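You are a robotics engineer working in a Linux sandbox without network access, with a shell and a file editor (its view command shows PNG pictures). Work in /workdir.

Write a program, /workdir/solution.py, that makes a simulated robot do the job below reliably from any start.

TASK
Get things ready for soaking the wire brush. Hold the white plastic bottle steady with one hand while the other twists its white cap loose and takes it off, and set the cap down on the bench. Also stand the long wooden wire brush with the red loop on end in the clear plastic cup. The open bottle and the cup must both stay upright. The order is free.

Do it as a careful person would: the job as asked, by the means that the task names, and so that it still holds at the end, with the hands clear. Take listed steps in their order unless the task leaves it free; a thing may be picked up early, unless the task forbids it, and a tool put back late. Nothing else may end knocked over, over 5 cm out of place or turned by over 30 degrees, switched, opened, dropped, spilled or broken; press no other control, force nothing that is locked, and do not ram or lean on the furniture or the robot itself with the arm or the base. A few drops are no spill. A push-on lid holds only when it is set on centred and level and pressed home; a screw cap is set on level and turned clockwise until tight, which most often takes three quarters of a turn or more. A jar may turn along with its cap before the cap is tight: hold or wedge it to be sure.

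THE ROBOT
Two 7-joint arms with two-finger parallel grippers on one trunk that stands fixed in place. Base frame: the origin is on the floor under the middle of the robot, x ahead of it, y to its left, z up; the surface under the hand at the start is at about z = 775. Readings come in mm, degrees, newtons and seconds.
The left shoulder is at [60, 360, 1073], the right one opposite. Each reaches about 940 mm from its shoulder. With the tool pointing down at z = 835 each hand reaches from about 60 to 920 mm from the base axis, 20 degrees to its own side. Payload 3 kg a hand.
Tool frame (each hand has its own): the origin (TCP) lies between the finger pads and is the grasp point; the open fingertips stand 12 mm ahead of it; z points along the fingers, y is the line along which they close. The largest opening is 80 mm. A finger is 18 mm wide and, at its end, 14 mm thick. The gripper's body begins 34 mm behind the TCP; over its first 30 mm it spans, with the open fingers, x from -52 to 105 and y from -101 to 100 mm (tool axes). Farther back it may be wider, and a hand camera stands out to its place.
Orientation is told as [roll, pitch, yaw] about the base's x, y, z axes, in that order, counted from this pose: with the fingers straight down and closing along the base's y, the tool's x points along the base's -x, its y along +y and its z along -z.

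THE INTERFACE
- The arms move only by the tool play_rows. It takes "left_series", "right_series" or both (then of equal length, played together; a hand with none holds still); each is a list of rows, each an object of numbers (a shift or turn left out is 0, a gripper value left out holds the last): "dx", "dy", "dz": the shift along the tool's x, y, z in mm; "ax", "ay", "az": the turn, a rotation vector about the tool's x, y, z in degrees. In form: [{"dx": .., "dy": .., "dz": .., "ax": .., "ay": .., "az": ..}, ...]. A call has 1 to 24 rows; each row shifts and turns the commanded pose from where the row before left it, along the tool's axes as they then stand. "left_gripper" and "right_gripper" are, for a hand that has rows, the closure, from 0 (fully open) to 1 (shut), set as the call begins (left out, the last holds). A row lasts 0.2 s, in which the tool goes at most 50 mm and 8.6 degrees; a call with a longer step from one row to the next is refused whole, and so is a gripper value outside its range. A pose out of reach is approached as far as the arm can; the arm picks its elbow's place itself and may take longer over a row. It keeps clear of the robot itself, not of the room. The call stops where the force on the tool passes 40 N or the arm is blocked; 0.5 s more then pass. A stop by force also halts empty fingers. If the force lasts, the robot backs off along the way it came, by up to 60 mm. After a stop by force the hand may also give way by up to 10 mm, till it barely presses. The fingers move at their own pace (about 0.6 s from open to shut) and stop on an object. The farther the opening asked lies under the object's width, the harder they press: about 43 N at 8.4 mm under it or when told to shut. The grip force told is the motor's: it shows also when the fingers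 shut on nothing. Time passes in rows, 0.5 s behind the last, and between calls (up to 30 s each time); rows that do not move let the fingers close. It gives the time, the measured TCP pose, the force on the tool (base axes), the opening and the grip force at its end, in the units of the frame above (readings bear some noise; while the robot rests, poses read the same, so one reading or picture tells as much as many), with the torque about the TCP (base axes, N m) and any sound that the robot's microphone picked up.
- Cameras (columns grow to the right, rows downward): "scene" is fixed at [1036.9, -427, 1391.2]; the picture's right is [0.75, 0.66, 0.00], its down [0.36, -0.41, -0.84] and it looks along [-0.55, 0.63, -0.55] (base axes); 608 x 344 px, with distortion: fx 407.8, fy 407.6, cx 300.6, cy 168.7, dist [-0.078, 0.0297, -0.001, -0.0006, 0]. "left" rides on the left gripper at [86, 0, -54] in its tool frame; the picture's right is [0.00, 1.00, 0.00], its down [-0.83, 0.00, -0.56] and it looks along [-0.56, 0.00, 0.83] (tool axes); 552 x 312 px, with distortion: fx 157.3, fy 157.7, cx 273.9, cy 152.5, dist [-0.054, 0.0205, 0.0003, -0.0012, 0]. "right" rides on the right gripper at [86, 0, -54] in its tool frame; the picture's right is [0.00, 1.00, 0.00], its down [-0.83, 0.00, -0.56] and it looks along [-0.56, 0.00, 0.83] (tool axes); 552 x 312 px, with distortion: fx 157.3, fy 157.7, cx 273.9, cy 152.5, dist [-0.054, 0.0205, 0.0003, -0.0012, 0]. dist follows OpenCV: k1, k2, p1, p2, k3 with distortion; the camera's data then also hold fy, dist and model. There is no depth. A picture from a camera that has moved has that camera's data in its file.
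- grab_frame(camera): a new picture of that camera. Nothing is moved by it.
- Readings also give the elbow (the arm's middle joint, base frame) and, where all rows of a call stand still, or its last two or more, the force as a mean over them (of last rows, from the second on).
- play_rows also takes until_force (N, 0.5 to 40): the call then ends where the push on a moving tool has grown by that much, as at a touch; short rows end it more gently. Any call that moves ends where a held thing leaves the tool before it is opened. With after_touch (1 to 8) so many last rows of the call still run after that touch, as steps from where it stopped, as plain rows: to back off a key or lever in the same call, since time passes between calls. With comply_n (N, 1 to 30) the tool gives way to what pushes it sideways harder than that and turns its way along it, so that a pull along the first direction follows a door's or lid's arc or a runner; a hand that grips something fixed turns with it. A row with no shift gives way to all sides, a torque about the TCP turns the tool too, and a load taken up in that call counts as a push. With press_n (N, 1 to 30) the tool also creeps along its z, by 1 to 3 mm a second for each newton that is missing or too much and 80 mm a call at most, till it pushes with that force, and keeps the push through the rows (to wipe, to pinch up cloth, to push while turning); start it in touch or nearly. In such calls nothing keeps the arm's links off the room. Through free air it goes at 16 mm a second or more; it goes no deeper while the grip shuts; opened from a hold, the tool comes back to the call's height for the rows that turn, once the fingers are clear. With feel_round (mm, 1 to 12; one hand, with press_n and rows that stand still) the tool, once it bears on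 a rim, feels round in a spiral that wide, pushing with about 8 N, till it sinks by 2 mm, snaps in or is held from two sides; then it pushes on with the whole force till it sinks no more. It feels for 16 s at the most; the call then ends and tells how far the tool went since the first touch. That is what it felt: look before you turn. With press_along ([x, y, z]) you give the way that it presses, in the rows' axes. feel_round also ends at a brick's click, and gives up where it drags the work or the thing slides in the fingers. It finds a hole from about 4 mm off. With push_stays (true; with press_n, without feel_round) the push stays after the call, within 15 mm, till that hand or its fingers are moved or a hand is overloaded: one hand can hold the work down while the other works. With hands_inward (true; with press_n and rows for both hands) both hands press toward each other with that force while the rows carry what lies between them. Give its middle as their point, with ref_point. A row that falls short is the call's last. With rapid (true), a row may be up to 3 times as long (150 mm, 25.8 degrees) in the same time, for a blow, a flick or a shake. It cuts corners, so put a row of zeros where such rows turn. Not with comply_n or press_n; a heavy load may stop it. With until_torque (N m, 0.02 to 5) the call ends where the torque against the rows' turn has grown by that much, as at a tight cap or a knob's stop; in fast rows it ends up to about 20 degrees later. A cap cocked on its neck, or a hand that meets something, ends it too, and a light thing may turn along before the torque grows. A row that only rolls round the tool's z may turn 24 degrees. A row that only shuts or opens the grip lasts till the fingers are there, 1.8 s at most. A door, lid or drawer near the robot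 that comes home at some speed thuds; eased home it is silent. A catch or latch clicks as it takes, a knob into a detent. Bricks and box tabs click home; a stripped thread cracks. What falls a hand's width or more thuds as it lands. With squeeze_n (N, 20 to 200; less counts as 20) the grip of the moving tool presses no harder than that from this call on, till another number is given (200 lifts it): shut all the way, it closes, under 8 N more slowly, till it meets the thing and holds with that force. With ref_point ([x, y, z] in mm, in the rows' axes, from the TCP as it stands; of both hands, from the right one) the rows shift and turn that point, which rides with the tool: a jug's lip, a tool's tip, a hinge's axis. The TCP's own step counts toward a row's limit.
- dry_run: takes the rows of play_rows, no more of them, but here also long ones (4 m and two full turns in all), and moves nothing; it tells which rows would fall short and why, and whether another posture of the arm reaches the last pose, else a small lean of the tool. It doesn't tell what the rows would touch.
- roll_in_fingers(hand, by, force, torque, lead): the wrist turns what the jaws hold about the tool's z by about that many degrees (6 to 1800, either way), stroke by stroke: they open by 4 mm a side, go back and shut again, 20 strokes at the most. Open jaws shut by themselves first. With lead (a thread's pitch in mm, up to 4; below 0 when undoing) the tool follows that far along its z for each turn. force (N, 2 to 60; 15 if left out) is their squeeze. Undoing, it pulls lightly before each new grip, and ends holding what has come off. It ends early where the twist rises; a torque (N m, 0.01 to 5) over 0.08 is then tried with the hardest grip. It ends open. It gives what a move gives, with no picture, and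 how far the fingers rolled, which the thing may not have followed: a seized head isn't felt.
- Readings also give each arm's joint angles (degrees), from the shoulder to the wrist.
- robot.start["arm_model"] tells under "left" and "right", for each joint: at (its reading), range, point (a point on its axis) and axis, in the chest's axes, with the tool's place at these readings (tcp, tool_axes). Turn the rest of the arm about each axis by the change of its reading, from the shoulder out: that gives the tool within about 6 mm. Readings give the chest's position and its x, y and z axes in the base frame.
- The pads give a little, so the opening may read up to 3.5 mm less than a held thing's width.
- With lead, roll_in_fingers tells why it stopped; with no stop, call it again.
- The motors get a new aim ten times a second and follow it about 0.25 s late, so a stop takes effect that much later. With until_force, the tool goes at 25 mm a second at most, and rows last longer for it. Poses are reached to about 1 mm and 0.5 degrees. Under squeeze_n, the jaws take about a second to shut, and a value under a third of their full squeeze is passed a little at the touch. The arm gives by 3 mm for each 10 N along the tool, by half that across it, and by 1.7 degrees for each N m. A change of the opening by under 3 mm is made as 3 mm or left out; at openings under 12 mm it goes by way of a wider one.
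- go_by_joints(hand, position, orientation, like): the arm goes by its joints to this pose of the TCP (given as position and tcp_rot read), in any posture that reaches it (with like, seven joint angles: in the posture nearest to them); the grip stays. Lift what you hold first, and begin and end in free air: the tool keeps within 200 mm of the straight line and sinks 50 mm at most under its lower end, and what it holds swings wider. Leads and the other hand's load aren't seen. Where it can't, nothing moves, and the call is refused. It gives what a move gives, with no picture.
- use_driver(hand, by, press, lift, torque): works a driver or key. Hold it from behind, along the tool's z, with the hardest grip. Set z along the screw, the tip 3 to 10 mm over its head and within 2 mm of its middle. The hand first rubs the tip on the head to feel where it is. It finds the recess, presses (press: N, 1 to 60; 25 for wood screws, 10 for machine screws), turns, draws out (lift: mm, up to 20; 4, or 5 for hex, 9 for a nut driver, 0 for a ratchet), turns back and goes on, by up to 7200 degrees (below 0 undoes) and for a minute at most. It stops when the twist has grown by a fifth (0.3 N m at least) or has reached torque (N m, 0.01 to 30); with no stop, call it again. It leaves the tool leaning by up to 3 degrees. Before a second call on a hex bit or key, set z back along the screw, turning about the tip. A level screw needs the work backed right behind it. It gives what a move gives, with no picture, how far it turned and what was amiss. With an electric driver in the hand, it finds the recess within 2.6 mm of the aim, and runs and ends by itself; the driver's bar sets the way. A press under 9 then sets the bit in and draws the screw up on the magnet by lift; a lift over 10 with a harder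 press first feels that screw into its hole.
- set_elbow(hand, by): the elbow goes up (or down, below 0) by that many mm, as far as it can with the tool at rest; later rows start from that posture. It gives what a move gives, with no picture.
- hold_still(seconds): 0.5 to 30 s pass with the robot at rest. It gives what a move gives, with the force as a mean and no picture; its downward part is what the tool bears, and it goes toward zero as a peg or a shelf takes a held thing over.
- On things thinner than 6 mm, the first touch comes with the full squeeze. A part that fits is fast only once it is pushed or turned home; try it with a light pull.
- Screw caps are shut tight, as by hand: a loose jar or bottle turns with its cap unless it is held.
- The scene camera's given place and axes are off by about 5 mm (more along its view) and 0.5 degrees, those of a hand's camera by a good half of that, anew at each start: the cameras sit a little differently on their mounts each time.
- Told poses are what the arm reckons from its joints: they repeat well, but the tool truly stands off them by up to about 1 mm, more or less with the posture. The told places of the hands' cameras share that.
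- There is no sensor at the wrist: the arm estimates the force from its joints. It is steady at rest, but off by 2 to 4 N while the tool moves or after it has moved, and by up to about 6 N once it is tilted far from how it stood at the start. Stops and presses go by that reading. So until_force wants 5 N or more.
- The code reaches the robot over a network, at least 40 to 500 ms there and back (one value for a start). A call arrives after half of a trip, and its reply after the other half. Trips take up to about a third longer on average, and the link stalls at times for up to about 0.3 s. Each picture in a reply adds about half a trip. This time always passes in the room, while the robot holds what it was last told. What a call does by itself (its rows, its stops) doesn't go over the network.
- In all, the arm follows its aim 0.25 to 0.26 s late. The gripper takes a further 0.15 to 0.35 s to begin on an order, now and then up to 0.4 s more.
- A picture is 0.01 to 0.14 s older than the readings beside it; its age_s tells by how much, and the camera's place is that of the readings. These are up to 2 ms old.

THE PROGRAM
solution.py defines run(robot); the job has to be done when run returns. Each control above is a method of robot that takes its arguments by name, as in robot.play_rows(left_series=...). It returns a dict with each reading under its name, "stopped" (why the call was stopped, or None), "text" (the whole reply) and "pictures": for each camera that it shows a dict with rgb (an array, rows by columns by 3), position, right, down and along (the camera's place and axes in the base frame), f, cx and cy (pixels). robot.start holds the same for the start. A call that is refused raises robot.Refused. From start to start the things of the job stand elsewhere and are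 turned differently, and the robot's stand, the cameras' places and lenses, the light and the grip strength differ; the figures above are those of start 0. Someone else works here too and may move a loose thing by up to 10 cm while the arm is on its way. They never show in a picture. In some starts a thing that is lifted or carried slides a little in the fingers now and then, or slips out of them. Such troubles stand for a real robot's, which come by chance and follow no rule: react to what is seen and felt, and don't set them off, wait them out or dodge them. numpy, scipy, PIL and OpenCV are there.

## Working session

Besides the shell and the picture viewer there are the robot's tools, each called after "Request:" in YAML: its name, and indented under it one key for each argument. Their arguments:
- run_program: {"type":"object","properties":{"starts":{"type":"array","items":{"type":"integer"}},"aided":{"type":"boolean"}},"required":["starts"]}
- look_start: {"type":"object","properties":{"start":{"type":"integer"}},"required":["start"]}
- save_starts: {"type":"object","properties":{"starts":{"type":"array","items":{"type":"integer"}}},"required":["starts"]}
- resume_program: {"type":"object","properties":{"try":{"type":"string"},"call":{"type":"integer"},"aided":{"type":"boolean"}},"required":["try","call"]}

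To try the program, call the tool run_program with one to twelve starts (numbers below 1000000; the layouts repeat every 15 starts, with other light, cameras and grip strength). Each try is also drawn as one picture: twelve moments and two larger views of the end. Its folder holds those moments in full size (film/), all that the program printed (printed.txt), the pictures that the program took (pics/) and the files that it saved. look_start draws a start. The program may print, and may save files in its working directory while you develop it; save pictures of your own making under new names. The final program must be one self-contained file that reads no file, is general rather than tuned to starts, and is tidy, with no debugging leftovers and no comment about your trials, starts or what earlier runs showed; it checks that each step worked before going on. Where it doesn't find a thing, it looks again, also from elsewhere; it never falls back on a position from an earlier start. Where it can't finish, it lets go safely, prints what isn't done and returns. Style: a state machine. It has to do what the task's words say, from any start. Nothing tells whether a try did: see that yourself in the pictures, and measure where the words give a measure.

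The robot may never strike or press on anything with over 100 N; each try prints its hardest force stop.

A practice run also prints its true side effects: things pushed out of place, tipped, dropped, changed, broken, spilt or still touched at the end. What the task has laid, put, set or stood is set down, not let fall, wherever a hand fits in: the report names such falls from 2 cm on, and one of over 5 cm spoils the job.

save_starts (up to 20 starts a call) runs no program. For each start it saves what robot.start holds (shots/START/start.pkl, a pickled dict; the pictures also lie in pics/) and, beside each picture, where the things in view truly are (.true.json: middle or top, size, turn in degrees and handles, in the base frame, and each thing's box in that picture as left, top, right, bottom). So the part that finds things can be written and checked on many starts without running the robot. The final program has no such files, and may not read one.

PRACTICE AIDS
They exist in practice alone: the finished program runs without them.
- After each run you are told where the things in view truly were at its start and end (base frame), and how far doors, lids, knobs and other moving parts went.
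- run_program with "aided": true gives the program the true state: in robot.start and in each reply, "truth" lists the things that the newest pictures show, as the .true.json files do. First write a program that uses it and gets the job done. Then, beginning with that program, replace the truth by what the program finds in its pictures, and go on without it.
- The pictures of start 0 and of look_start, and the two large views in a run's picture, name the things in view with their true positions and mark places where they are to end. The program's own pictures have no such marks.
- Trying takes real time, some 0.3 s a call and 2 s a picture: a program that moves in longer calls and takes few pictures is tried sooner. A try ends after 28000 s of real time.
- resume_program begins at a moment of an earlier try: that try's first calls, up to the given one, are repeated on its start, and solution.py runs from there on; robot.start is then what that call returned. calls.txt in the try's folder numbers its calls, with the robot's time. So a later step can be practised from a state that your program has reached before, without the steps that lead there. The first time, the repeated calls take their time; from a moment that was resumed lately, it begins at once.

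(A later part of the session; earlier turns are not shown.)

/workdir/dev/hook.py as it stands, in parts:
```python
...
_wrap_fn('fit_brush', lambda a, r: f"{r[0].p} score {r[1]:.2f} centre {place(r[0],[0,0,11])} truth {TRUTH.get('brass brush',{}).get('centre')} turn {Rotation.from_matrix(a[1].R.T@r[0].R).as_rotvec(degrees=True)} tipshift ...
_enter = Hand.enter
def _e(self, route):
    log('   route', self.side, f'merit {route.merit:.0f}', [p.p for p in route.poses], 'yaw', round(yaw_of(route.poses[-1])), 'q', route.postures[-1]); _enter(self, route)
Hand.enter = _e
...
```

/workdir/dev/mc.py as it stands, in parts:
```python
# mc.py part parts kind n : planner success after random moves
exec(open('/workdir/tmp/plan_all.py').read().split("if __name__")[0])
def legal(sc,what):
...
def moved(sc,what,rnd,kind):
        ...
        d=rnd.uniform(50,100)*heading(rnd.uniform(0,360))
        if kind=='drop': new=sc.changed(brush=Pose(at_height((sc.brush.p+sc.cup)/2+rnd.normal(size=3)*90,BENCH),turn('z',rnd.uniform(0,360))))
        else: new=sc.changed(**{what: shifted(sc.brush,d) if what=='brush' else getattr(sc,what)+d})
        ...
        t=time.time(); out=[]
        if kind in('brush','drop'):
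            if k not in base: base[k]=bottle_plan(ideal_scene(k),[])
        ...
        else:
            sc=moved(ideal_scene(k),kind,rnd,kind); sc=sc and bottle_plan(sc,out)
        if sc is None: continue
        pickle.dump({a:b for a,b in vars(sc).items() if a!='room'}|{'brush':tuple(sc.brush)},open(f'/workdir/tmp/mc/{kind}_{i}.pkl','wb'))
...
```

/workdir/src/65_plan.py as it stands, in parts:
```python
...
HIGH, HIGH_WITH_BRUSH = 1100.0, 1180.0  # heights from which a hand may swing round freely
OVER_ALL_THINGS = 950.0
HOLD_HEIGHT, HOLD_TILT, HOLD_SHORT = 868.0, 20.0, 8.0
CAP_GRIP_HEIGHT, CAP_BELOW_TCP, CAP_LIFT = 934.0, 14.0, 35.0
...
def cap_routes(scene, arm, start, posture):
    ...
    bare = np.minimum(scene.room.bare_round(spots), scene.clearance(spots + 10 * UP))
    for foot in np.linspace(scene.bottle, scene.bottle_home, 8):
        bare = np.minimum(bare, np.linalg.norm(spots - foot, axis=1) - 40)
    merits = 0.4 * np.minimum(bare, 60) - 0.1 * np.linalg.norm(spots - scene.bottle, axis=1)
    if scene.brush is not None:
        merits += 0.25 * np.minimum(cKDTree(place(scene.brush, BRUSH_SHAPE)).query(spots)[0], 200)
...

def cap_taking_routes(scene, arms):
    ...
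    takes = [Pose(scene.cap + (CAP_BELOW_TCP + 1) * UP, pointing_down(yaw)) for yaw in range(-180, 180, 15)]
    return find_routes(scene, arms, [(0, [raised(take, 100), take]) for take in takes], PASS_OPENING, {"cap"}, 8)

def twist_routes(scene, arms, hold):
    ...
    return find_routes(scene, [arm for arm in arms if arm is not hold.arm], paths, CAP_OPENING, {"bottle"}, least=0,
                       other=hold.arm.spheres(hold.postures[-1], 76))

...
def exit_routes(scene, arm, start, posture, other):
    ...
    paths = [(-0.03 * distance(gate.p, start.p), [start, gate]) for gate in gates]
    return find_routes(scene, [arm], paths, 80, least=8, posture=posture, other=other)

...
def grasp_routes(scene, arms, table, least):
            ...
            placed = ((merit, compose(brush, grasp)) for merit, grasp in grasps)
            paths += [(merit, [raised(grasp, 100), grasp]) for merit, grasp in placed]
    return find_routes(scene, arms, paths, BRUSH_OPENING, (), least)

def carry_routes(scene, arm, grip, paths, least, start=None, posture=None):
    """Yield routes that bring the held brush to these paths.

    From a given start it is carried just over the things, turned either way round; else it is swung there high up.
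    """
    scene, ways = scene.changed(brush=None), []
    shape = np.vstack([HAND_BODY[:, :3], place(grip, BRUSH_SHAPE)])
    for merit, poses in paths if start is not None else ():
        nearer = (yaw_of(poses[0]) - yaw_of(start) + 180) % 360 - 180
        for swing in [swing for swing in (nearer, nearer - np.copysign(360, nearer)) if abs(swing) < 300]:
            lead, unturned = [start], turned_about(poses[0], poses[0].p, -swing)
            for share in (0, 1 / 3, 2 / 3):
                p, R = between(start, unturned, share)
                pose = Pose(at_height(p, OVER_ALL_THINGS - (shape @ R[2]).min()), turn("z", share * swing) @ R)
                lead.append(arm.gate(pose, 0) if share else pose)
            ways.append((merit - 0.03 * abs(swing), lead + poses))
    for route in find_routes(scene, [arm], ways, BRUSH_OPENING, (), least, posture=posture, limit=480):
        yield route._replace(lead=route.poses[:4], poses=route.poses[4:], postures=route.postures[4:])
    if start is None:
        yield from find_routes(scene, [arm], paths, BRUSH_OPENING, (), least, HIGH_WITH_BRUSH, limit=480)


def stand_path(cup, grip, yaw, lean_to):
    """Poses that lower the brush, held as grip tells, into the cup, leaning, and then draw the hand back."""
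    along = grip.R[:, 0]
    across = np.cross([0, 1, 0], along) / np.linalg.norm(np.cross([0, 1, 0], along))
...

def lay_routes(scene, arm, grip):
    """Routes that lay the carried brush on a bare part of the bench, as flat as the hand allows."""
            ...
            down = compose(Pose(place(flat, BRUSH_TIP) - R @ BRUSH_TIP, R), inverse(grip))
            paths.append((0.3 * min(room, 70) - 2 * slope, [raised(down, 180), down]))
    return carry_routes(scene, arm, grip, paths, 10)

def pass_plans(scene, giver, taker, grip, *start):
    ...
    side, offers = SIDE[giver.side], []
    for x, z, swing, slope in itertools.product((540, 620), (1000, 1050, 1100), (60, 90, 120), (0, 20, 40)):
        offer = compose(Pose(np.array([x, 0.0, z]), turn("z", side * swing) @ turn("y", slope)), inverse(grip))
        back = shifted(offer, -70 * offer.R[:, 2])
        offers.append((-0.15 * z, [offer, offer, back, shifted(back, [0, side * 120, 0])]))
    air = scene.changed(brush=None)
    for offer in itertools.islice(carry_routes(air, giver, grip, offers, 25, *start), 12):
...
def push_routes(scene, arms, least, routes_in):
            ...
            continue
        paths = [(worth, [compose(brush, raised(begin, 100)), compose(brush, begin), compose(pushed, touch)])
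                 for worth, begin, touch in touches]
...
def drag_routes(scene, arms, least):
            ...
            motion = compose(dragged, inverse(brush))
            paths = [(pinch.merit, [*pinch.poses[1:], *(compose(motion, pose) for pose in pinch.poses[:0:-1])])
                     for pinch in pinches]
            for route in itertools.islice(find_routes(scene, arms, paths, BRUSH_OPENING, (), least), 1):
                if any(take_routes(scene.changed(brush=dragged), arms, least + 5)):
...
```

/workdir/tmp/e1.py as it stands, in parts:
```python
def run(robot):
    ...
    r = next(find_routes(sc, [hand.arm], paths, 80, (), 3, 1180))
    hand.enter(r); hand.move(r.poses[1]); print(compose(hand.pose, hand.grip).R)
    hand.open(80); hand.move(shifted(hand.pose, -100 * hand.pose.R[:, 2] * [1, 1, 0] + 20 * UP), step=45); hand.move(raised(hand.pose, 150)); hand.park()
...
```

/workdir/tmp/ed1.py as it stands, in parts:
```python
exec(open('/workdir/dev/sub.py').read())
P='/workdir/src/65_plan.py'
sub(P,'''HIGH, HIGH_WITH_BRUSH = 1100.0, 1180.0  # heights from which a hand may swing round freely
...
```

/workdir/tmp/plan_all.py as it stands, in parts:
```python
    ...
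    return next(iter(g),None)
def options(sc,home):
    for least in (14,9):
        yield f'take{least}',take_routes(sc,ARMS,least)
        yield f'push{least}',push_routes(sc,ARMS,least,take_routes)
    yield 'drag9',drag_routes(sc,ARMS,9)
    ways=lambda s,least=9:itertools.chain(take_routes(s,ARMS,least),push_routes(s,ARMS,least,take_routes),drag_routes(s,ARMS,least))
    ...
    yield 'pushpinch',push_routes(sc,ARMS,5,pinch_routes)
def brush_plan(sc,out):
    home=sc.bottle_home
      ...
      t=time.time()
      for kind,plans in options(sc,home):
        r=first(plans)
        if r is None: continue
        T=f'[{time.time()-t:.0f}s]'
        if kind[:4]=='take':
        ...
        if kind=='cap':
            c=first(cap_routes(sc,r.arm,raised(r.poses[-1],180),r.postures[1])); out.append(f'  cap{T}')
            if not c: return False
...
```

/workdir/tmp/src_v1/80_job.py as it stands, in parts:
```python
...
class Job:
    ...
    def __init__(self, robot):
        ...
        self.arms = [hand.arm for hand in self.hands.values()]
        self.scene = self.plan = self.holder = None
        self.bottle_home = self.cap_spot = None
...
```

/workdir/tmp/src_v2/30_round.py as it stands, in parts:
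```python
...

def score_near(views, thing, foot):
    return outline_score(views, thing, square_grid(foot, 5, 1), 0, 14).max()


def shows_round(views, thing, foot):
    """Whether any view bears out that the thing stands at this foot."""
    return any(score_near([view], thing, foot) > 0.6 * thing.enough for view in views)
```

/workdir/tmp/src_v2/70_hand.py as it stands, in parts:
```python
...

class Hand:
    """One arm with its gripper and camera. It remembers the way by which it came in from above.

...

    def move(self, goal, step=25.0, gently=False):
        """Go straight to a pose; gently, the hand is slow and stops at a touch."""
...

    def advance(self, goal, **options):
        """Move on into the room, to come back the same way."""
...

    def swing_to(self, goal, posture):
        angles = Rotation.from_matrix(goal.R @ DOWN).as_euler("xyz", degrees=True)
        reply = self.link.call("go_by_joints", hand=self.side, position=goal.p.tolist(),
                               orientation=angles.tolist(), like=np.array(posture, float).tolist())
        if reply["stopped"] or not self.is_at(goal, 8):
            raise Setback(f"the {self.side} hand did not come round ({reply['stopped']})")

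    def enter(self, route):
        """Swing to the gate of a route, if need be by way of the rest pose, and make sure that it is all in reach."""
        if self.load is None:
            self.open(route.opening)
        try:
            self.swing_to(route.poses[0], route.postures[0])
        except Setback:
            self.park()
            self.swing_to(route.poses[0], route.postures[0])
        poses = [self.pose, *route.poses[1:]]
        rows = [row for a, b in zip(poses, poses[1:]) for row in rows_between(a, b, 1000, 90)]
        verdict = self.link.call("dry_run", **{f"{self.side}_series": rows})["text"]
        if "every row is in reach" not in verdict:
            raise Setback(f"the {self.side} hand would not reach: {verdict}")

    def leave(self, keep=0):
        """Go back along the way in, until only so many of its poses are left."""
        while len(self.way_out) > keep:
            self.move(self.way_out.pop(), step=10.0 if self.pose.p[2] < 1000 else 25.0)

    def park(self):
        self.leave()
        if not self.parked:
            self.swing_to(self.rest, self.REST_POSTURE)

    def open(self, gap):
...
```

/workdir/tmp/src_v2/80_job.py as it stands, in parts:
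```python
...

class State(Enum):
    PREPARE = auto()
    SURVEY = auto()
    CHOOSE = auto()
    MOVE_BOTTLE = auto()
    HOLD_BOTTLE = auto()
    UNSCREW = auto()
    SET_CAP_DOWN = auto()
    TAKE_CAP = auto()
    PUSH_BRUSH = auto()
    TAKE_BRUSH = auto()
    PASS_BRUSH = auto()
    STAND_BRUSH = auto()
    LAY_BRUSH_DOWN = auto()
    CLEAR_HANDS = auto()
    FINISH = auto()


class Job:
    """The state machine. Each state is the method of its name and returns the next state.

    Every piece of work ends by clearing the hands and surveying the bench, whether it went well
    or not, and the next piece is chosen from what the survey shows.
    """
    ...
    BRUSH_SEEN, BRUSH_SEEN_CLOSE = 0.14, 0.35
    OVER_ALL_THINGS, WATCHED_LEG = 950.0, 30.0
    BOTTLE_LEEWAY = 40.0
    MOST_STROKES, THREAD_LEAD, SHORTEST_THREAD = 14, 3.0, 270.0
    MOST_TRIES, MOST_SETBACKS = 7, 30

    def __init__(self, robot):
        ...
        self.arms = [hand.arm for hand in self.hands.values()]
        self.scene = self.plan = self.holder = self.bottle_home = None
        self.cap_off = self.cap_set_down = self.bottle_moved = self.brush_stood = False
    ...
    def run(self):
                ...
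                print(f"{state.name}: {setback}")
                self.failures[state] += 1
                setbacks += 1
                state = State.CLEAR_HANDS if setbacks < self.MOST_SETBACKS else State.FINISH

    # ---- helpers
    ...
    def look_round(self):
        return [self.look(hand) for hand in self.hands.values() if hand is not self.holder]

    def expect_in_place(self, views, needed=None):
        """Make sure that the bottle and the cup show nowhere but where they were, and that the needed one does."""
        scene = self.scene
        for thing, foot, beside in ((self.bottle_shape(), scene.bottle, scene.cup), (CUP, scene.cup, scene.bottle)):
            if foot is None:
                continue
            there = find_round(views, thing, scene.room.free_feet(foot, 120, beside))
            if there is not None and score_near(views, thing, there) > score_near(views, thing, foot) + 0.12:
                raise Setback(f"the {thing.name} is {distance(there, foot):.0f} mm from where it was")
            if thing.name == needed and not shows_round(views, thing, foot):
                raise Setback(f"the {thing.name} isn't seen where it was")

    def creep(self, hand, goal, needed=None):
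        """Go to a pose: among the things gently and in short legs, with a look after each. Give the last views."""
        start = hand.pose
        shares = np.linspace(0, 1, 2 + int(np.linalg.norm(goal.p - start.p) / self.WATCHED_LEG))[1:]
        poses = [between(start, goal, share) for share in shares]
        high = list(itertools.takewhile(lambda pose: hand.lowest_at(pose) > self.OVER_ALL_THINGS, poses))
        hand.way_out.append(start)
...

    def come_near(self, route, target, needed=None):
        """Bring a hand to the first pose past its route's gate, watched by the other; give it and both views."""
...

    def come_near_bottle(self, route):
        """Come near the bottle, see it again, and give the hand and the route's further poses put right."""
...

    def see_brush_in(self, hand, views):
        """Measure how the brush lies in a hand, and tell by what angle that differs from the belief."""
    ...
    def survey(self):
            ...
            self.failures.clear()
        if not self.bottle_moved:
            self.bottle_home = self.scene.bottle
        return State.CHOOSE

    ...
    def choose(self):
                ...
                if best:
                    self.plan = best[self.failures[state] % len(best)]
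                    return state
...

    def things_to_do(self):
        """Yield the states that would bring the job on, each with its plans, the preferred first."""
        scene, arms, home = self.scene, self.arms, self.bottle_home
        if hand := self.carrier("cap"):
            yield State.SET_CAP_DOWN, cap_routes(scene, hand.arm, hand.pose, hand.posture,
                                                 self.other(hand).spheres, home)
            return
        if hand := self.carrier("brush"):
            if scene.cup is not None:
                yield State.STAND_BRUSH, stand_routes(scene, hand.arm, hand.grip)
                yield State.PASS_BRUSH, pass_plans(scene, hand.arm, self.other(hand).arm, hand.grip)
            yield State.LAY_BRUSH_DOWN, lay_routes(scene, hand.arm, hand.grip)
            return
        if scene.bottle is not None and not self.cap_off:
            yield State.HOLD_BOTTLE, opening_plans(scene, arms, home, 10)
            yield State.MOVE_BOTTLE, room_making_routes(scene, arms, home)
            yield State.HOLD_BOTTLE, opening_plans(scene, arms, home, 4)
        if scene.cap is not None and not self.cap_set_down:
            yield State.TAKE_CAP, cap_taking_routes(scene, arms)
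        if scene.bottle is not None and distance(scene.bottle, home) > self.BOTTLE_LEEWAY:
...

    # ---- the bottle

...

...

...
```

```bash
cd /workdir && cat > tmp/ed2.py <<'EOF'
exec(open('/workdir/dev/sub.py').read())
P='/workdir/src/65_plan.py'
sub(P,'''other=hold.arm.spheres(hold.postures[-1], 76))''','''other=np.vstack([hold.arm.spheres(posture, 76) for posture in hold.postures[1:]]))''')
sub(P,'''paths, 80, least=8, posture=posture, other=other)''','''paths, 80, least=0, posture=posture, other=other)''')
sub(P,'''OVER_ALL_THINGS = 950.0
''','''OVER_ALL_THINGS, LIFT = 950.0, 185.0  # LIFT takes a thing from the bench to that height
''')
sub(P,'''[(0, [raised(take, 100), take]) for take in takes]''','''[(0, [raised(take, LIFT), take]) for take in takes]''')
sub(P,'''            paths += [(merit, [raised(grasp, 100), grasp]) for merit, grasp in placed]''','''            paths += [(merit, [raised(grasp, LIFT), grasp]) for merit, grasp in placed]''')
sub(P,'''[raised(down, 180), down]''','''[raised(down, LIFT), down]''')
sub(P,'''compose(brush, raised(begin, 100))''','''compose(brush, raised(begin, LIFT))''')
span(P,'def carry_routes','def stand_path','''def carry_routes(scene, arm, grip, paths, least, start=None, posture=None):
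    """Yield routes that bring the held brush to these paths.

    From a given start it is carried just over the things, turned either way round; else it is swung there high up.
    """
    scene, ways = scene.changed(brush=None), []
    if start is None:
        yield from find_routes(scene, [arm], paths, BRUSH_OPENING, (), least, HIGH_WITH_BRUSH, limit=480)
        return
    shape = np.vstack([HAND_BODY[:, :3], place(grip, BRUSH_SHAPE)])
    for merit, poses in paths:
        nearer = (yaw_of(poses[0]) - yaw_of(start) + 180) % 360 - 180
        for swing in [swing for swing in (nearer, nearer - np.copysign(360, nearer)) if abs(swing) < 300]:
            lead, unturned = [start], turned_about(poses[0], poses[0].p, -swing)
            for share in (1 / 3, 2 / 3):
                p, R = between(start, unturned, share)
                height = OVER_ALL_THINGS - (shape @ R[2]).min()
                lead.append(arm.gate(Pose(at_height(p, height), turn("z", share * swing) @ R), height))
            ways.append((merit - 0.03 * abs(swing), lead + poses))
    for route in find_routes(scene, [arm], ways, BRUSH_OPENING, (), least, posture=posture, limit=480):
        yield route._replace(lead=route.poses[1:4], poses=[route.poses[3], *route.poses[3:]],
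                             postures=[route.postures[3], *route.postures[3:]])


''')
sub(P,'''    for x, z, swing, slope in itertools.product((540, 620), (1000, 1050, 1100), (60, 90, 120), (0, 20, 40)):
        offer = compose(Pose(np.array([x, 0.0, z]), turn("z", side * swing) @ turn("y", slope)), inverse(grip))
        back = shifted(offer, -70 * offer.R[:, 2])
        offers.append((-0.15 * z, [offer, offer, back, shifted(back, [0, side * 120, 0])]))
''','''    for x, rise, swing, slope in itertools.product((540, 620), (10, 60, 110), (60, 90, 120), (0, 20, 40)):
        R = turn("z", side * swing) @ turn("y", slope)
        offer = compose(Pose(np.array([x, 0, OVER_ALL_THINGS + rise - R[2] @ BRUSH_TIP]), R), inverse(grip))
        back = shifted(offer, -70 * offer.R[:, 2])
        offers.append((-0.2 * rise, [offer, back, shifted(back, [0, side * 120, 0])]))
''')
sub(P,'''            paths = [(pinch.merit, [*pinch.poses[1:], *(compose(motion, pose) for pose in pinch.poses[:0:-1])])
                     for pinch in pinches]
''','''            paths = [(merit, [over, pinch, compose(motion, pinch), compose(motion, over)])
                     for _, _, (_, over, pinch), _, merit, _ in pinches]
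''')
sub(P,'''def lay_routes(scene, arm, grip):''','''def lay_routes(scene, arm, grip, *start):''')
sub(P,'''    return carry_routes(scene, arm, grip, paths, 10)''','''    return carry_routes(scene, arm, grip, paths, 10, *start)''')
s=open(P).read()
s+='''

def brush_routes(scene, arms, least):
    """Routes that take the brush, or that shift it so that it can be taken."""
    return itertools.chain(take_routes(scene, arms, least), push_routes(scene, arms, least, take_routes),
                           drag_routes(scene, arms, least))
'''
open(P,'w').write(s)

P='/workdir/src/30_round.py'
sub(P,'''def score_near(views, thing, foot):
    return outline_score(views, thing, square_grid(foot, 5, 1), 0, 14).max()


def shows_round(views, thing, foot):''','''def score_near(views, thing, foot, within=5):
    return outline_score(views, thing, square_grid(foot, within, 1), 0, 14).max()


def shows_round(views, thing, foot, within=5):''')
sub(P,'score_near([view], thing, foot) >','score_near([view], thing, foot, within) >')

P='/workdir/src/70_hand.py'
span(P,'    def move(self','    def advance','''    def move(self, goal, step=25.0, gently=False, via=()):
        """Go straight to a pose, or by way of others; gently, the hand is slow and stops at a touch."""
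        options = {"until_force": self.GUARD} if gently else {}
        for poses in ([*via, goal], [goal]):
            stopped = self.play(rows_along([self.pose, *poses], step, step / 3.5) + [{}], **options)
            if stopped:
                raise Setback(f"the {self.side} hand was {stopped}")
            if self.is_at(goal, 1.5):
                return
        if not self.is_at(goal):
            raise Setback(f"the {self.side} hand fell short")

''')
sub(P,'''class Hand:
''','''def rows_along(poses, step, spin):
    return [row for start, goal in zip(poses, poses[1:]) for row in rows_between(start, goal, step, spin)]


class Hand:
''')
span(P,'    def swing_to','    def leave','''    def swing_to(self, goal, posture):
        """Go by the joints, from high enough up, to a pose and a posture."""
        height = HIGH_WITH_BRUSH if self.load == "brush" else HIGH
        if self.pose.p[2] < height - 20:
            self.move(self.arm.gate(self.pose, height))
        angles = Rotation.from_matrix(goal.R @ DOWN).as_euler("xyz", degrees=True)
        reply = self.link.call("go_by_joints", hand=self.side, position=goal.p.tolist(),
                               orientation=angles.tolist(), like=np.array(posture, float).tolist())
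        if reply["stopped"] or not self.is_at(goal, 8):
            raise Setback(f"the {self.side} hand did not come round ({reply['stopped']})")

    def enter(self, route):
        """Go to the gate of a route, by its lead or else by a swing, if it is all in reach."""
        if self.load is None:
            self.open(route.opening)
        if not route.lead:
            try:
                self.swing_to(route.poses[0], route.postures[0])
            except Setback:
                self.park()
                self.swing_to(route.poses[0], route.postures[0])
        rows = rows_along([self.pose, *route.lead, *route.poses[1:]], 1000, 90)
        verdict = self.link.call("dry_run", **{f"{self.side}_series": rows})["text"]
        if "every row is in reach" not in verdict:
            raise Setback(f"the {self.side} hand would not reach: {verdict}")
        if route.lead:
            self.move(route.lead[-1], via=route.lead[:-1])

''')

P='/workdir/src/80_job.py'
span(P,'class State','class Job','''class State(Enum):
    PREPARE = auto()
    SURVEY = auto()
    CHOOSE = auto()
    MOVE_BOTTLE = auto()
    HOLD_BOTTLE = auto()
    UNSCREW = auto()
    RELEASE_BOTTLE = auto()
    SET_CAP_DOWN = auto()
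    TAKE_CAP = auto()
    PUSH_BRUSH = auto()
    DRAG_BRUSH = auto()
    TAKE_BRUSH = auto()
    PASS_BRUSH = auto()
    STAND_BRUSH = auto()
    LAY_BRUSH_DOWN = auto()
    RETURN_BOTTLE = auto()
    BACK_OFF = auto()
    CLEAR_HANDS = auto()
    FINISH = auto()


''')
sub(P,'''    OVER_ALL_THINGS, WATCHED_LEG = 950.0, 30.0
''','''    WATCHED_LEG = 30.0
''')
sub(P,'self.OVER_ALL_THINGS','OVER_ALL_THINGS',5)
sub(P,'''    MOST_TRIES, MOST_SETBACKS = 7, 30
''','''    QUICK_TRIES, MOST_TRIES, MOST_SETBACKS = 3, 7, 40
''')
sub(P,'self.scene = self.plan = self.holder = self.bottle_home = None','self.scene = self.plan = self.holder = None')
sub(P,'''                state = State.CLEAR_HANDS if setbacks < self.MOST_SETBACKS else State.FINISH
''','''                if setbacks >= self.MOST_SETBACKS:
                    state = State.FINISH
                else:
                    state = State.BACK_OFF if self.failures[state] <= self.QUICK_TRIES else State.CLEAR_HANDS
''')
span(P,'    def expect_in_place','    def creep','''    def expect_in_place(self, views, needed=None):
        """Make sure that the bottle and the cup show nowhere but where they were, and that the needed one does."""
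        scene = self.scene
        for thing, foot, beside in ((self.bottle_shape(), scene.bottle, scene.cup), (CUP, scene.cup, scene.bottle)):
            if foot is None:
                continue
            there = find_round(views, thing, scene.room.free_feet(foot, 120, beside))
            if there is not None and score_near(views, thing, there) > score_near(views, thing, foot) + 0.12:
                self.scene = scene.changed(**{thing.name: there})
                raise Setback(f"the {thing.name} is {distance(there, foot):.0f} mm from where it was")
            if thing.name == needed and not shows_round(views, thing, foot):
                self.scene = scene.changed(**{thing.name: None})
                raise Setback(f"the {thing.name} isn't seen where it was")

''')
span(P,'    def come_near(self','    def come_near_bottle','''    def enter(self, route):
        """Bring a hand to its route's gate; give the hand, and the route with the postures that the arm will take."""
        hand = self.hands[route.arm.side]
        hand.enter(route)
        if route.lead:
            route = next(find_routes(self.scene, [hand.arm], [(0, route.poses)], route.opening, posture=hand.posture),
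                         None)
            if route is None:
                raise Setback(f"the {hand.side} arm has come to a posture that leaves it no room")
        return hand, route

    def come_near(self, route, target, needed=None):
        """Bring a hand to the first pose past its route's gate, watched by the other; give it and both views."""
        hand, route = self.enter(route)
        watcher = self.other(hand)
        shapes = [route.arm.spheres(posture, route.opening) for posture in route.postures]
        if hand.load == "brush":
            shapes[0] = np.vstack([shapes[0], as_spheres(place(compose(hand.pose, hand.grip), BRUSH_SHAPE))])
        watch = next(watch_routes(self.scene, watcher.arm, watcher.pose, watcher.posture, target, shapes), None)
        watcher.open(80)
        if watch is not None:
            watcher.advance(watch.poses[-1], step=30)
        return hand, self.creep(hand, route.poses[1], needed)

''')
sub(P,'''    def see_brush_in(self''','''    def come_over_brush(self):
        """Come down to just over the lying brush; give the hand and the plan's further poses put right."""
        hand, _ = self.come_near(self.plan, place(self.scene.brush, KNOT))
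        poses = self.plan.poses[2:]
        for height in (100, 25):
            poses = self.follow_brush(self.creep(hand, raised(poses[0], height)), poses)
        return hand, poses

    def straddle_brush(self, hand, grasp):
        """Lower the open fingers round the brush, and give its pose in the tool frame."""
        hand.move(raised(grasp, 20), gently=True)
        if hand.feel_to(grasp, 8) > 4:
            raise Setback("the fingers met something above the bench")
        self.follow_brush(self.look_round(), [grasp])
        return compose(inverse(hand.pose), self.scene.brush)

    def see_brush_in(self''')
sub(P,'''        if not self.bottle_moved:
            self.bottle_home = self.scene.bottle
''','''        self.scene.bottle_home = before.bottle_home if self.bottle_moved else self.scene.bottle
''')
span(P,'    def things_to_do','    # ---- the bottle','''    def things_to_do(self):
        """Yield the states that would bring the job on, each with its plans, the preferred first."""
        scene, arms = self.scene, self.arms
        if hand := self.carrier("cap"):
            yield State.SET_CAP_DOWN, cap_routes(scene, hand.arm, hand.pose, hand.posture)
            return
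        if hand := self.carrier("brush"):
            yield from self.things_to_do_with_brush(hand)
            return
        if scene.bottle is not None and not self.cap_off:
            yield State.HOLD_BOTTLE, hold_routes(scene, arms, 10)
            yield State.MOVE_BOTTLE, room_making_routes(scene, arms, hold_routes)
            yield State.HOLD_BOTTLE, hold_routes(scene, arms, 4)
        if scene.cap is not None and not self.cap_set_down:
            yield State.TAKE_CAP, cap_taking_routes(scene, arms)
        if scene.brush is not None and scene.cup is not None and self.visits[State.STAND_BRUSH] < self.MOST_TRIES:
            yield from self.ways_to_get_brush()
        if scene.bottle is not None and distance(scene.bottle, scene.bottle_home) > self.BOTTLE_LEEWAY:
            yield State.RETURN_BOTTLE, homing_routes(scene, arms)

    def ways_to_get_brush(self):
        """With room to spare first; then after putting the cap or the bottle out of the way; then in a tight spot."""
        scene, arms = self.scene, self.arms
        for least in (14, 9, 5):
            yield State.TAKE_BRUSH, take_routes(scene, arms, least)
            yield State.PUSH_BRUSH, push_routes(scene, arms, least, take_routes)
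            if least < 14:
                yield State.DRAG_BRUSH, drag_routes(scene, arms, least)
                if scene.cap is not None and any(brush_routes(scene.changed(cap=None), arms, least)):
                    yield State.TAKE_CAP, cap_taking_routes(scene, arms)
                if scene.bottle is not None and any(brush_routes(scene.changed(bottle=None), arms, least)):
                    yield State.MOVE_BOTTLE, room_making_routes(scene, arms, lambda *at: brush_routes(*at[:2], least))
        yield State.PUSH_BRUSH, push_routes(scene, arms, 5, pinch_routes)

    def things_to_do_with_brush(self, hand):
        """Carry it low from where it is; once the hand is parked and the bench surveyed, it may also be swung."""
        scene, taker, start = self.scene, self.other(hand), (hand.pose, hand.posture)
        for start in (start, ()) if hand.parked else (start,):
            if scene.cup is not None:
                yield State.STAND_BRUSH, stand_routes(scene, hand.arm, hand.grip, *start)
                yield State.PASS_BRUSH, pass_plans(scene, hand.arm, taker.arm, hand.grip, *start)
        if hand.parked:
            yield State.LAY_BRUSH_DOWN, lay_routes(scene, hand.arm, hand.grip)

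''')
s=open(P).read(); s=s[:s.index('    # ---- the bottle')]+'''    # ---- the bottle

    def move_bottle(self):
        hand, (take, put, over) = self.come_near_bottle(self.plan)
        self.creep(hand, take, "bottle")
        hand.shut_on("bottle's top")
        self.bottle_moved = True
        try:
            for pose in (take, put):
                hand.move(raised(pose, 8), step=6)
                hand.expect_grip("bottle's top")
        finally:
            hand.feel_to(Pose(at_height(hand.pose.p, take.p[2] - 3), take.R), 8)
            hand.let_go(CAP_OPENING)
            hand.way_out = [Pose(at_height(hand.pose.p, over.p[2]), over.R)]
        return State.CLEAR_HANDS

    def return_bottle(self):
        return self.move_bottle()

    def hold_bottle(self):
        hand, poses = self.come_near_bottle(self.plan)
        for pose in poses:
            self.creep(hand, pose, "bottle")
        self.holder = hand
        hand.shut_on("bottle")
        self.scene.bottle = at_height(hand.pose.p + (HOLD_SHORT + 2) * heading(yaw_of(hand.pose)), BENCH)
        return State.UNSCREW

    def unscrew(self):
        """Twist stroke by stroke; once the cap may be free, try after each whether it lifts off."""
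        hand, held = self.other(self.holder), self.holder.pose
        route = next(twist_routes(self.scene, self.arms, self.plan), None)
        if route is None:
            raise Setback("there is no room to twist the cap")
        hand.way_out.clear()
        hand.enter(route)
        hand.advance(route.poses[1], step=20)
        seen, _ = refine_round([self.look(hand)], BOTTLE, self.scene.bottle)
        begin = route.poses[2]
        hand.advance(begin, gently=True)
        rise = self.THREAD_LEAD * STROKE / 360
        for stroke in range(self.MOST_STROKES):
            hand.shut_on("cap")
            self.holder.expect_grip("bottle")
            stopped = hand.play([{"az": -STROKE / 10, "dz": -rise / 10}] * 10 + [{}])
            if stopped:
                raise Setback(f"the twist was {stopped}")
            self.cap_turned += STROKE
            turned = hand.pose
            if self.cap_turned > self.SHORTEST_THREAD and hand.feel_to(raised(turned, 18), 9) < 3 and hand.grips("cap"):
                self.holder.expect_grip("bottle")
                self.cap_off, hand.load = True, "cap"
                hand.move(raised(turned, CAP_LIFT), step=10)
                hand.way_out.clear()
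                return State.RELEASE_BOTTLE
            hand.open(CAP_OPENING)
            if not self.holder.is_at(held, 2):
                self.holder.move(held, step=2)
            hand.move(raised(begin, min((stroke + 1) * rise, 3)))
        raise Setback("the cap doesn't come off")

    def release_bottle(self):
        hand = self.holder
        hand.open(80)
        hand.leave(keep=1)
        route = next(exit_routes(self.scene, hand.arm, hand.pose, hand.posture, self.other(hand).spheres), None)
        if route is None:
            raise Setback("the hand with the cap has to leave first")
        hand.move(route.poses[-1])
        hand.way_out.clear()
        self.holder = None
        hand.park()
        self.other(hand).expect_grip("cap")
        return State.CHOOSE

    def set_cap_down(self):
        hand = self.carrier("cap")
        _, over, down = self.plan.poses
        hand.move(over, step=20)
        hand.expect_grip("cap")
        self.creep(hand, raised(down, 10))
        hand.lower_to(raised(down, -10))
        hand.expect_grip("cap")
        if hand.pose.p[2] > down.p[2] + 6:
            raise Setback("the cap met something above the bench")
        hand.let_go(CAP_OPENING)
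        self.cap_set_down = True
        hand.move(raised(down, 18), gently=True)
        if not shows_round([self.look(hand)], CAP, at_height(down.p, BENCH), within=11):
            hand.shut_on("cap")
            self.cap_set_down, hand.load = False, "cap"
            raise Setback("the cap clings to the fingers")
        return State.CLEAR_HANDS

    def take_cap(self):
        """Take up a cap that is in the way, or that got to the bench without being set down."""
        hand, _ = self.come_near(self.plan, self.scene.cap)
        take = self.plan.poses[-1]
        views = self.creep(hand, raised(take, 35))
        seen = find_round(views, CAP, square_grid(self.scene.cap, 4, 4))
        if seen is None:
            raise Setback("the cap isn't seen where it was")
        hand.move(shifted(raised(take, 30), seen - self.scene.cap), gently=True)
        hand.move(shifted(take, seen - self.scene.cap), gently=True)
        hand.shut_on("cap")
        self.scene.cap, self.cap_set_down = None, False
        return self.lift(hand, "cap")

    def lift(self, hand, name):
        """Lift what a hand has gripped, once the watching hand is out of the way."""
        self.other(hand).leave()
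        hand.load = name
        hand.leave(keep=1)
        hand.way_out.clear()
        hand.expect_grip(name)
        if name == "brush" and by_loop_end(hand.grip):
            self.see_brush_in(hand, [hand.look()])
        return State.CHOOSE

    # ---- the brush

    def push_brush(self):
        hand, (begin, end) = self.come_over_brush()
        hand.move(begin, gently=True)
        hand.advance(end, gently=True)
        return State.CLEAR_HANDS

    def drag_brush(self):
        hand, (pinch, end, _) = self.come_over_brush()
        self.straddle_brush(hand, pinch)
        try:
            hand.shut_on("brush")
            hand.move(raised(end, 1.5), gently=True, via=[raised(pinch, 1.5)])
        finally:
            hand.let_go(BRUSH_OPENING)
            hand.way_out = [raised(hand.pose, LIFT)]
        return State.CLEAR_HANDS

    def take_brush(self):
        hand, (grasp,) = self.come_over_brush()
        hand.grip = self.straddle_brush(hand, grasp)
        hand.shut_on("brush with its loop" if by_loop_end(hand.grip) else "brush")
        self.scene.brush = None
        return self.lift(hand, "brush")

    def pass_brush(self):
        offer, take = self.plan
        giver, _ = self.enter(offer)
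        taker = self.other(giver)
        _, offered, *way_back = offer.poses
        grasp = compose(inverse(compose(offered, giver.grip)), take.poses[-1])
        giver.move(offered)
        taker.enter(take)
        taker.advance(take.poses[1])
        views, goal = [giver.look()], take.poses[-1]
        for back in (90, 50):
            taker.advance(shifted(goal, -back * goal.R[:, 2]), step=15)
            views.append(taker.look())
            self.see_brush_in(giver, views)
            goal = compose(compose(giver.pose, giver.grip), grasp)
            if angle_between(goal.R, take.poses[-1].R) > 20:
                raise Setback("the brush has turned in the fingers")
        taker.move(shifted(goal, -50 * goal.R[:, 2]), step=10)
        taker.advance(goal, gently=True)
        taker.shut_on("brush")
        taker.load, taker.grip = "brush", inverse(grasp)
        taker.way_out, giver.way_out = [], way_back[::-1]
        giver.open(BRUSH_OPENING)
        giver.park()
        taker.expect_grip("brush")
        self.see_brush_in(taker, [taker.look()])
        return State.CHOOSE

    def stand_brush(self):
        planned = self.carrier("brush").grip
        hand, _ = self.come_near(self.plan, self.scene.cup + 60 * UP, "cup")
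        over, inside, back = self.plan.poses[2:]
        hand.advance(over, step=12)
        views = self.look_round()
        self.expect_in_place(views, "cup")
        if self.see_brush_in(hand, views) > 6:
            raise Setback("the brush has turned in the fingers")
        shift = inside.R @ (place(planned, BRUSH_TIP) - place(hand.grip, BRUSH_TIP))
        hand.move(shifted(over, shift), step=8)
        self.creep(hand, shifted(inside, shift + 18 * UP), "cup")
        hand.feel_to(shifted(inside, shift - 12 * UP))
        self.expect_in_place(self.look_round(), "cup")
        hand.expect_grip("brush")
        self.brush_stood = True
        hand.let_go(PASS_OPENING)
        hand.way_out = [raised(back, 170)]
        hand.move(shifted(back, shift), step=4)
        return State.CLEAR_HANDS

    def lay_brush_down(self):
        hand, _ = self.come_near(self.plan, self.plan.poses[-1].p)
        down = self.plan.poses[-1]
        self.creep(hand, raised(down, 40))
        hand.lower_to(raised(down, -15))
        hand.let_go(BRUSH_OPENING)
        return State.CLEAR_HANDS

    # ---- after a piece of work

    def back_off(self):
        """After a setback with a thing in hand, draw back and choose anew without carrying it away."""
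        hand = next((hand for hand in self.hands.values() if hand.load and hand.grips(hand.load)), None)
        if hand is None or self.holder is not None:
            return State.CLEAR_HANDS
        other = self.other(hand)
        other.open(other.opening)
        other.park()
        hand.leave()
        return State.CHOOSE

    def clear_hands(self):
        """Take both hands out of the work, the one on the bottle last; what is carried stays held."""
        for hand in sorted(self.hands.values(), key=lambda hand: (hand is self.holder, hand.load is not None)):
            if hand.load is None or not hand.grips(hand.load):
                hand.open(hand.opening)
            hand.park()
        self.holder = None
        return State.SURVEY

    def finish(self):
        scene = self.scene
        done = {"the bottle is not seen upright": scene and scene.bottle is not None,
                "the cap is not off": self.cap_off,
                "the cap is not seen on the bench": scene and scene.cap is not None,
                "the brush is not in the cup": scene and scene.brush_in_cup}
        left = [text for text in done if not done[text]]
        print("Not done: " + "; ".join(left) if left else "Done.")


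def run(robot):
    Job(robot).run()
'''
open(P,'w').write(s)
EOF
python tmp/ed2.py && dev/build.sh dev/hook.py && awk 'length>120{print FILENAME": "FNR}' src/*.py
```

```text
1918 solution.py
```

```bash
cd /workdir && python - <<'EOF'
exec(open('/workdir/dev/sub.py').read())
P='/workdir/src/65_plan.py'
sub(P,'''    for foot in np.linspace(scene.bottle, scene.bottle_home, 8):
''','''    for foot in () if scene.bottle is None else np.linspace(scene.bottle, scene.bottle_home, 8):
''')
sub(P,'np.linalg.norm(spots - scene.bottle, axis=1)\n    if','np.linalg.norm(spots - at_height(start.p, BENCH), axis=1)\n    if')
P='/workdir/src/80_job.py'
sub(P,'''        return [self.look(hand) for hand in self.hands.values() if hand is not self.holder]''','''        return [self.look(hand) for hand in self.hands.values()]''')
sub(P,'self.scene = self.plan = self.holder = None','self.scene = self.chosen = self.plan = self.holder = None')
sub(P,'self.failures[state] += 1','self.failures[self.chosen] += 1')
sub(P,'self.failures[state] <= self.QUICK_TRIES','self.failures[self.chosen] <= self.QUICK_TRIES')
sub(P,'self.plan = best[self.failures[state] % len(best)]','self.chosen, self.plan = state, best[self.failures[state] % len(best)]')
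s=open('/workdir/dev/hook.py').read()
s=s.replace("_enter = Hand.enter","""_rr = refine_round
def refine_round(views, thing, foot):
    r = _rr(views, thing, foot)
    if _state[0] == 'unscrew': log('    refine', r, 'from', foot, 'truth', TRUTH.get('isopropyl bottle', {}).get('centre'))
    return r
_enter = Hand.enter""")
s=s.replace("[p.p for p in route.poses],","[p.p for p in route.lead], [p.p for p in route.poses],")
open('/workdir/dev/hook.py','w').write(s)
s=open('/workdir/tmp/plan_all.py').read()
a=s.index('def options'); b=s.index('def brush_plan')
s=s[:a]+'''def options(sc,home):
    j=Job.__new__(Job); j.scene=sc; j.arms=ARMS
    for n,(st,plans) in enumerate(j.ways_to_get_brush()):
        yield {'TAKE_BRUSH':'take','PUSH_BRUSH':'push','DRAG_BRUSH':'drag','TAKE_CAP':'cap','MOVE_BOTTLE':'bottle'}[st.name],n,plans
'''+s[b:]
s=s.replace('for kind,plans in options','for kind,n,plans in options').replace("T=f'[{time.time()-t:.0f}s]'","T=f'#{n}[{time.time()-t:.0f}s]'").replace('raised(r.poses[-1],180)','r.poses[1]')
open('/workdir/tmp/plan_all.py','w').write(s)
s=open('/workdir/dev/mc.py').read()
s=s.replace("""        if kind in('brush','drop'):""","""        if kind=='drop':""").replace("""        else:
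            sc=moved(ideal""","""        elif kind=='brush':
            if k not in base: base[k]=bottle_plan(ideal_scene(k),[])
            sc=moved(base[k],'brush',rnd,kind)
        else:
            sc=moved(ideal""")
open('/workdir/dev/mc.py','w').write(s)
EOF
dev/build.sh dev/hook.py; export OMP_NUM_THREADS=1; for p in 0 1; do nohup python dev/mc.py $p 2 brush 90 > tmp/mc/brush_$p.txt 2>&1 & done; sleep 5
```

```text
1923 solution.py
```

Request:
run_program:
  starts: [7,12,13]
  aided: true

```text
start 7: the program ran to its end; ended at 409 s after 263 calls; force stops 0; side effects: none; picture: runs/033_start7/film.png
truly, at the start (base frame, mm): isopropyl bottle middle [525.0, 48.0, 854.0], turned 33.0 degrees; brass brush middle [779.0, -55.0, 786.0], turned -107.0 degrees; rinse cup middle [606.0, -88.0, 830.0], turned -121.0 degrees; isopropyl bottle cap middle [525.0, 48.0, 928.0], turned 33.0 degrees; grey filament spool middle [472.0, 264.0, 808.0], turned -10.0 degrees; filament dryer lid middle [570.0, -290.0, 888.0], turned to -0.0 degrees (shut 0.0, open 100.0); red filament spool middle [673.0, 276.0, 808.0], turned -12.0 degrees; silver filament spool middle [480.0, 466.0, 808.0], turned -57.0 degrees; filament dryer middle [585.0, -290.0, 808.0], turned 90.0 degrees; filament dryer start button middle [718.0, -192.0, 819.0], slid to -0.0 (shut 0.0, open 4.0); filament dryer plug middle [390.0, -190.0, 830.0], turned -6.0 degrees; filament dryer heat dial middle [723.0, -325.0, 824.0], turned to 0.0 degrees (shut 0.0, open 120.0); filament dryer power switch middle [730.0, -384.0, 822.0], turned to -0.0 degrees (shut 0.0, open 44.0); orange filament spool middle [683.0, 477.0, 808.0], turned -71.0 degrees; spent desiccant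 canister middle [790.0, -150.0, 801.0], turned 70.0 degrees
truly, at the end (base frame, mm): isopropyl bottle middle [527.0, 47.0, 854.0], turned 35.0 degrees; brass brush middle [597.0, -102.0, 877.0], turned -40.0 degrees; rinse cup middle [609.0, -87.0, 830.0], turned -122.0 degrees; empty spool middle [500.0, -584.0, 836.0], turned 10.0 degrees; silver filament spool middle [480.0, 466.0, 808.0], turned -57.0 degrees; filament dryer lid middle [570.0, -290.0, 888.0], turned to -0.0 degrees (shut 0.0, open 100.0); winder take up turntable middle [500.0, -584.0, 800.0], turned to -0.0 degrees (shut 0.0, open 360.0); filament dryer cord middle [390.0, -337.0, 790.0]; white filament spool middle [475.0, 667.0, 808.0], turned -92.0 degrees; grey filament spool middle [472.0, 264.0, 808.0], turned -10.0 degrees
truly, parts that move: filament dryer lid turns from 0 (shut) to 100 (open) degrees: -0 at the start, -0 to -0 on the way, -0 at the end; filament dryer start button slides from 0 (shut) to 4 (open) mm: -0 at the start, -0 to -0 on the way, -0 at the end; filament dryer heat dial turns from 0 (shut) to 120 (open) degrees: 0 at the start, 0 to 0 on the way, 0 at the end; filament dryer power switch turns from 0 (shut) to 44 (open) degrees: -0 at the start, -0 to -0 on the way, -0 at the end; winder take up turntable turns from 0 (shut) to 360 (open) degrees: -0 at the start, -0 to -0 on the way, -0 at the end; flush cutters handle turns from 0 (shut) to 19 (open) degrees: -0 at the start, -0 to -0 on the way, -0 at the end; flush cutters handle turns from 0 (shut) to 19 (open) degrees: -0 at the start, -0 to -0 on the way, -0 at the end; flush cutters handle turns from 0 (shut) to 19 (open) degrees: -0 at the start, -0 to -0 on the way, -0 at the end
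hold_bottle unscrew release_bottle set_cap_down take_brush TAKE_BRUSH: the brush isn't seen where it was
back_off take_brush stand_brush Done.

start 12: the program ran to its end; ended at 492 s after 306 calls; force stops 0; side effects: none; picture: runs/033_start12/film.png
truly, at the start (base frame, mm): isopropyl bottle middle [523.0, 19.0, 854.0], turned 51.0 degrees; brass brush middle [846.0, -54.0, 786.0], turned 80.0 degrees; rinse cup middle [642.0, 40.0, 830.0], turned 63.0 degrees; filament dryer lid middle [620.0, -290.0, 888.0], turned to -0.0 degrees (shut 0.0, open 100.0); grey filament spool middle [522.0, 264.0, 808.0], turned -10.0 degrees; isopropyl bottle cap middle [523.0, 19.0, 928.0], turned 51.0 degrees; silver filament spool middle [530.0, 466.0, 808.0], turned -57.0 degrees; filament dryer plug middle [440.0, -190.0, 830.0], turned -6.0 degrees; red filament spool middle [723.0, 276.0, 808.0], turned -12.0 degrees; filament dryer middle [635.0, -290.0, 808.0], turned 90.0 degrees; filament dryer cord middle [440.0, -337.0, 790.0]; filament dryer heat dial middle [773.0, -325.0, 824.0], turned to 0.0 degrees (shut 0.0, open 120.0); filament dryer start button middle [768.0, -192.0, 819.0], slid to -0.0 (shut 0.0, open 4.0); filament dryer power switch middle [780.0, -384.0, 822.0], turned to -0.0 degrees (shut 0.0, open 44.0); orange filament spool middle [733.0, 477.0, 808.0], turned -71.0 degrees; empty spool middle [550.0, -584.0, 836.0], turned 10.0 degrees
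truly, at the end (base frame, mm): isopropyl bottle middle [539.0, -9.0, 854.0], turned 51.0 degrees; brass brush middle [627.0, 53.0, 877.0], turned -147.0 degrees; rinse cup middle [642.0, 40.0, 830.0], turned 63.0 degrees; empty spool middle [550.0, -584.0, 836.0], turned 10.0 degrees; silver filament spool middle [530.0, 466.0, 808.0], turned -57.0 degrees; filament dryer lid middle [620.0, -290.0, 888.0], turned to -0.0 degrees (shut 0.0, open 100.0); filament dryer cord middle [440.0, -337.0, 790.0]; winder take up turntable middle [550.0, -584.0, 800.0], turned to -0.0 degrees (shut 0.0, open 360.0); white filament spool middle [525.0, 667.0, 808.0], turned -92.0 degrees; grey filament spool middle [522.0, 264.0, 808.0], turned -10.0 degrees
truly, parts that move: filament dryer lid turns from 0 (shut) to 100 (open) degrees: -0 at the start, -0 to -0 on the way, -0 at the end; filament dryer heat dial turns from 0 (shut) to 120 (open) degrees: 0 at the start, 0 to 0 on the way, 0 at the end; filament dryer start button slides from 0 (shut) to 4 (open) mm: -0 at the start, -0 to -0 on the way, -0 at the end; filament dryer power switch turns from 0 (shut) to 44 (open) degrees: -0 at the start, -0 to -0 on the way, -0 at the end; winder take up turntable turns from 0 (shut) to 360 (open) degrees: -0 at the start, -0 to -0 on the way, -0 at the end; flush cutters handle turns from 0 (shut) to 19 (open) degrees: -0 at the start, -0 to -0 on the way, -0 at the end; flush cutters handle turns from 0 (shut) to 19 (open) degrees: -0 at the start, -0 to -0 on the way, -0 at the end; flush cutters handle turns from 0 (shut) to 19 (open) degrees: -0 at the start, -0 to -0 on the way, -0 at the end
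move_bottle hold_bottle unscrew release_bottle set_cap_down take_brush pass_brush stand_brush Done.

start 13: the program ran to its end; ended at 1080 s after 580 calls; force stops 0; side effects: none; picture: runs/033_start13/film.png
truly, at the start (base frame, mm): isopropyl bottle middle [595.0, 76.0, 854.0], turned 10.0 degrees; brass brush middle [803.0, 54.0, 786.0], turned 0.0 degrees; rinse cup middle [707.0, -27.0, 830.0], turned -29.0 degrees; isopropyl bottle cap middle [595.0, 76.0, 928.0], turned 10.0 degrees; filament dryer lid middle [670.0, -290.0, 888.0], turned to -0.0 degrees (shut 0.0, open 100.0); grey filament spool middle [572.0, 264.0, 808.0], turned -10.0 degrees; filament dryer plug middle [490.0, -190.0, 830.0], turned -6.0 degrees; filament dryer middle [685.0, -290.0, 808.0], turned 90.0 degrees; silver filament spool middle [580.0, 466.0, 808.0], turned -57.0 degrees; filament dryer start button middle [818.0, -192.0, 819.0], slid to -0.0 (shut 0.0, open 4.0); filament dryer cord middle [490.0, -337.0, 790.0]; filament dryer heat dial middle [823.0, -325.0, 824.0], turned to 0.0 degrees (shut 0.0, open 120.0); red filament spool middle [773.0, 276.0, 808.0], turned -12.0 degrees
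truly, at the end (base frame, mm): isopropyl bottle middle [609.0, 60.0, 854.0], turned -14.0 degrees; brass brush middle [803.0, 54.0, 786.0], turned 0.0 degrees; rinse cup middle [694.0, -93.0, 830.0], turned -29.0 degrees; empty spool middle [600.0, -584.0, 836.0], turned 10.0 degrees; silver filament spool middle [580.0, 466.0, 808.0], turned -57.0 degrees; filament dryer cord middle [490.0, -337.0, 790.0]; filament dryer lid middle [670.0, -290.0, 888.0], turned to -0.0 degrees (shut 0.0, open 100.0); winder take up turntable middle [600.0, -584.0, 800.0], turned to -0.0 degrees (shut 0.0, open 360.0)
truly, parts that move: filament dryer lid turns from 0 (shut) to 100 (open) degrees: -0 at the start, -0 to -0 on the way, -0 at the end; filament dryer start button slides from 0 (shut) to 4 (open) mm: -0 at the start, -0 to -0 on the way, -0 at the end; filament dryer heat dial turns from 0 (shut) to 120 (open) degrees: 0 at the start, 0 to 0 on the way, 0 at the end; winder take up turntable turns from 0 (shut) to 360 (open) degrees: -0 at the start, -0 to -0 on the way, -0 at the end; flush cutters handle turns from 0 (shut) to 19 (open) degrees: -0 at the start, -0 to -0 on the way, -0 at the end; flush cutters handle turns from 0 (shut) to 19 (open) degrees: -0 at the start, -0 to -0 on the way, -0 at the end; flush cutters handle turns from 0 (shut) to 19 (open) degrees: -0 at the start, -0 to -0 on the way, -0 at the end; filament dryer power switch turns from 0 (shut) to 44 (open) degrees: -0 at the start, -0 to -0 on the way, -0 at the end
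hold_bottle HOLD_BOTTLE: the bottle isn't seen where it was
back_off hold_bottle HOLD_BOTTLE: the bottle isn't seen where it was
back_off hold_bottle HOLD_BOTTLE: the bottle is 11 mm from where it was
back_off hold_bottle unscrew release_bottle RELEASE_BOTTLE: go_by_joints was refused: it found no way there; nothing moved
set_cap_down take_brush TAKE_BRUSH: the brush isn't seen where it was
back_off take_brush TAKE_BRUSH: the cup is 65 mm from where it was
back_off take_brush TAKE_BRUSH: the brush isn't seen where it was
back_off Not done: the brush is not in the cup
```

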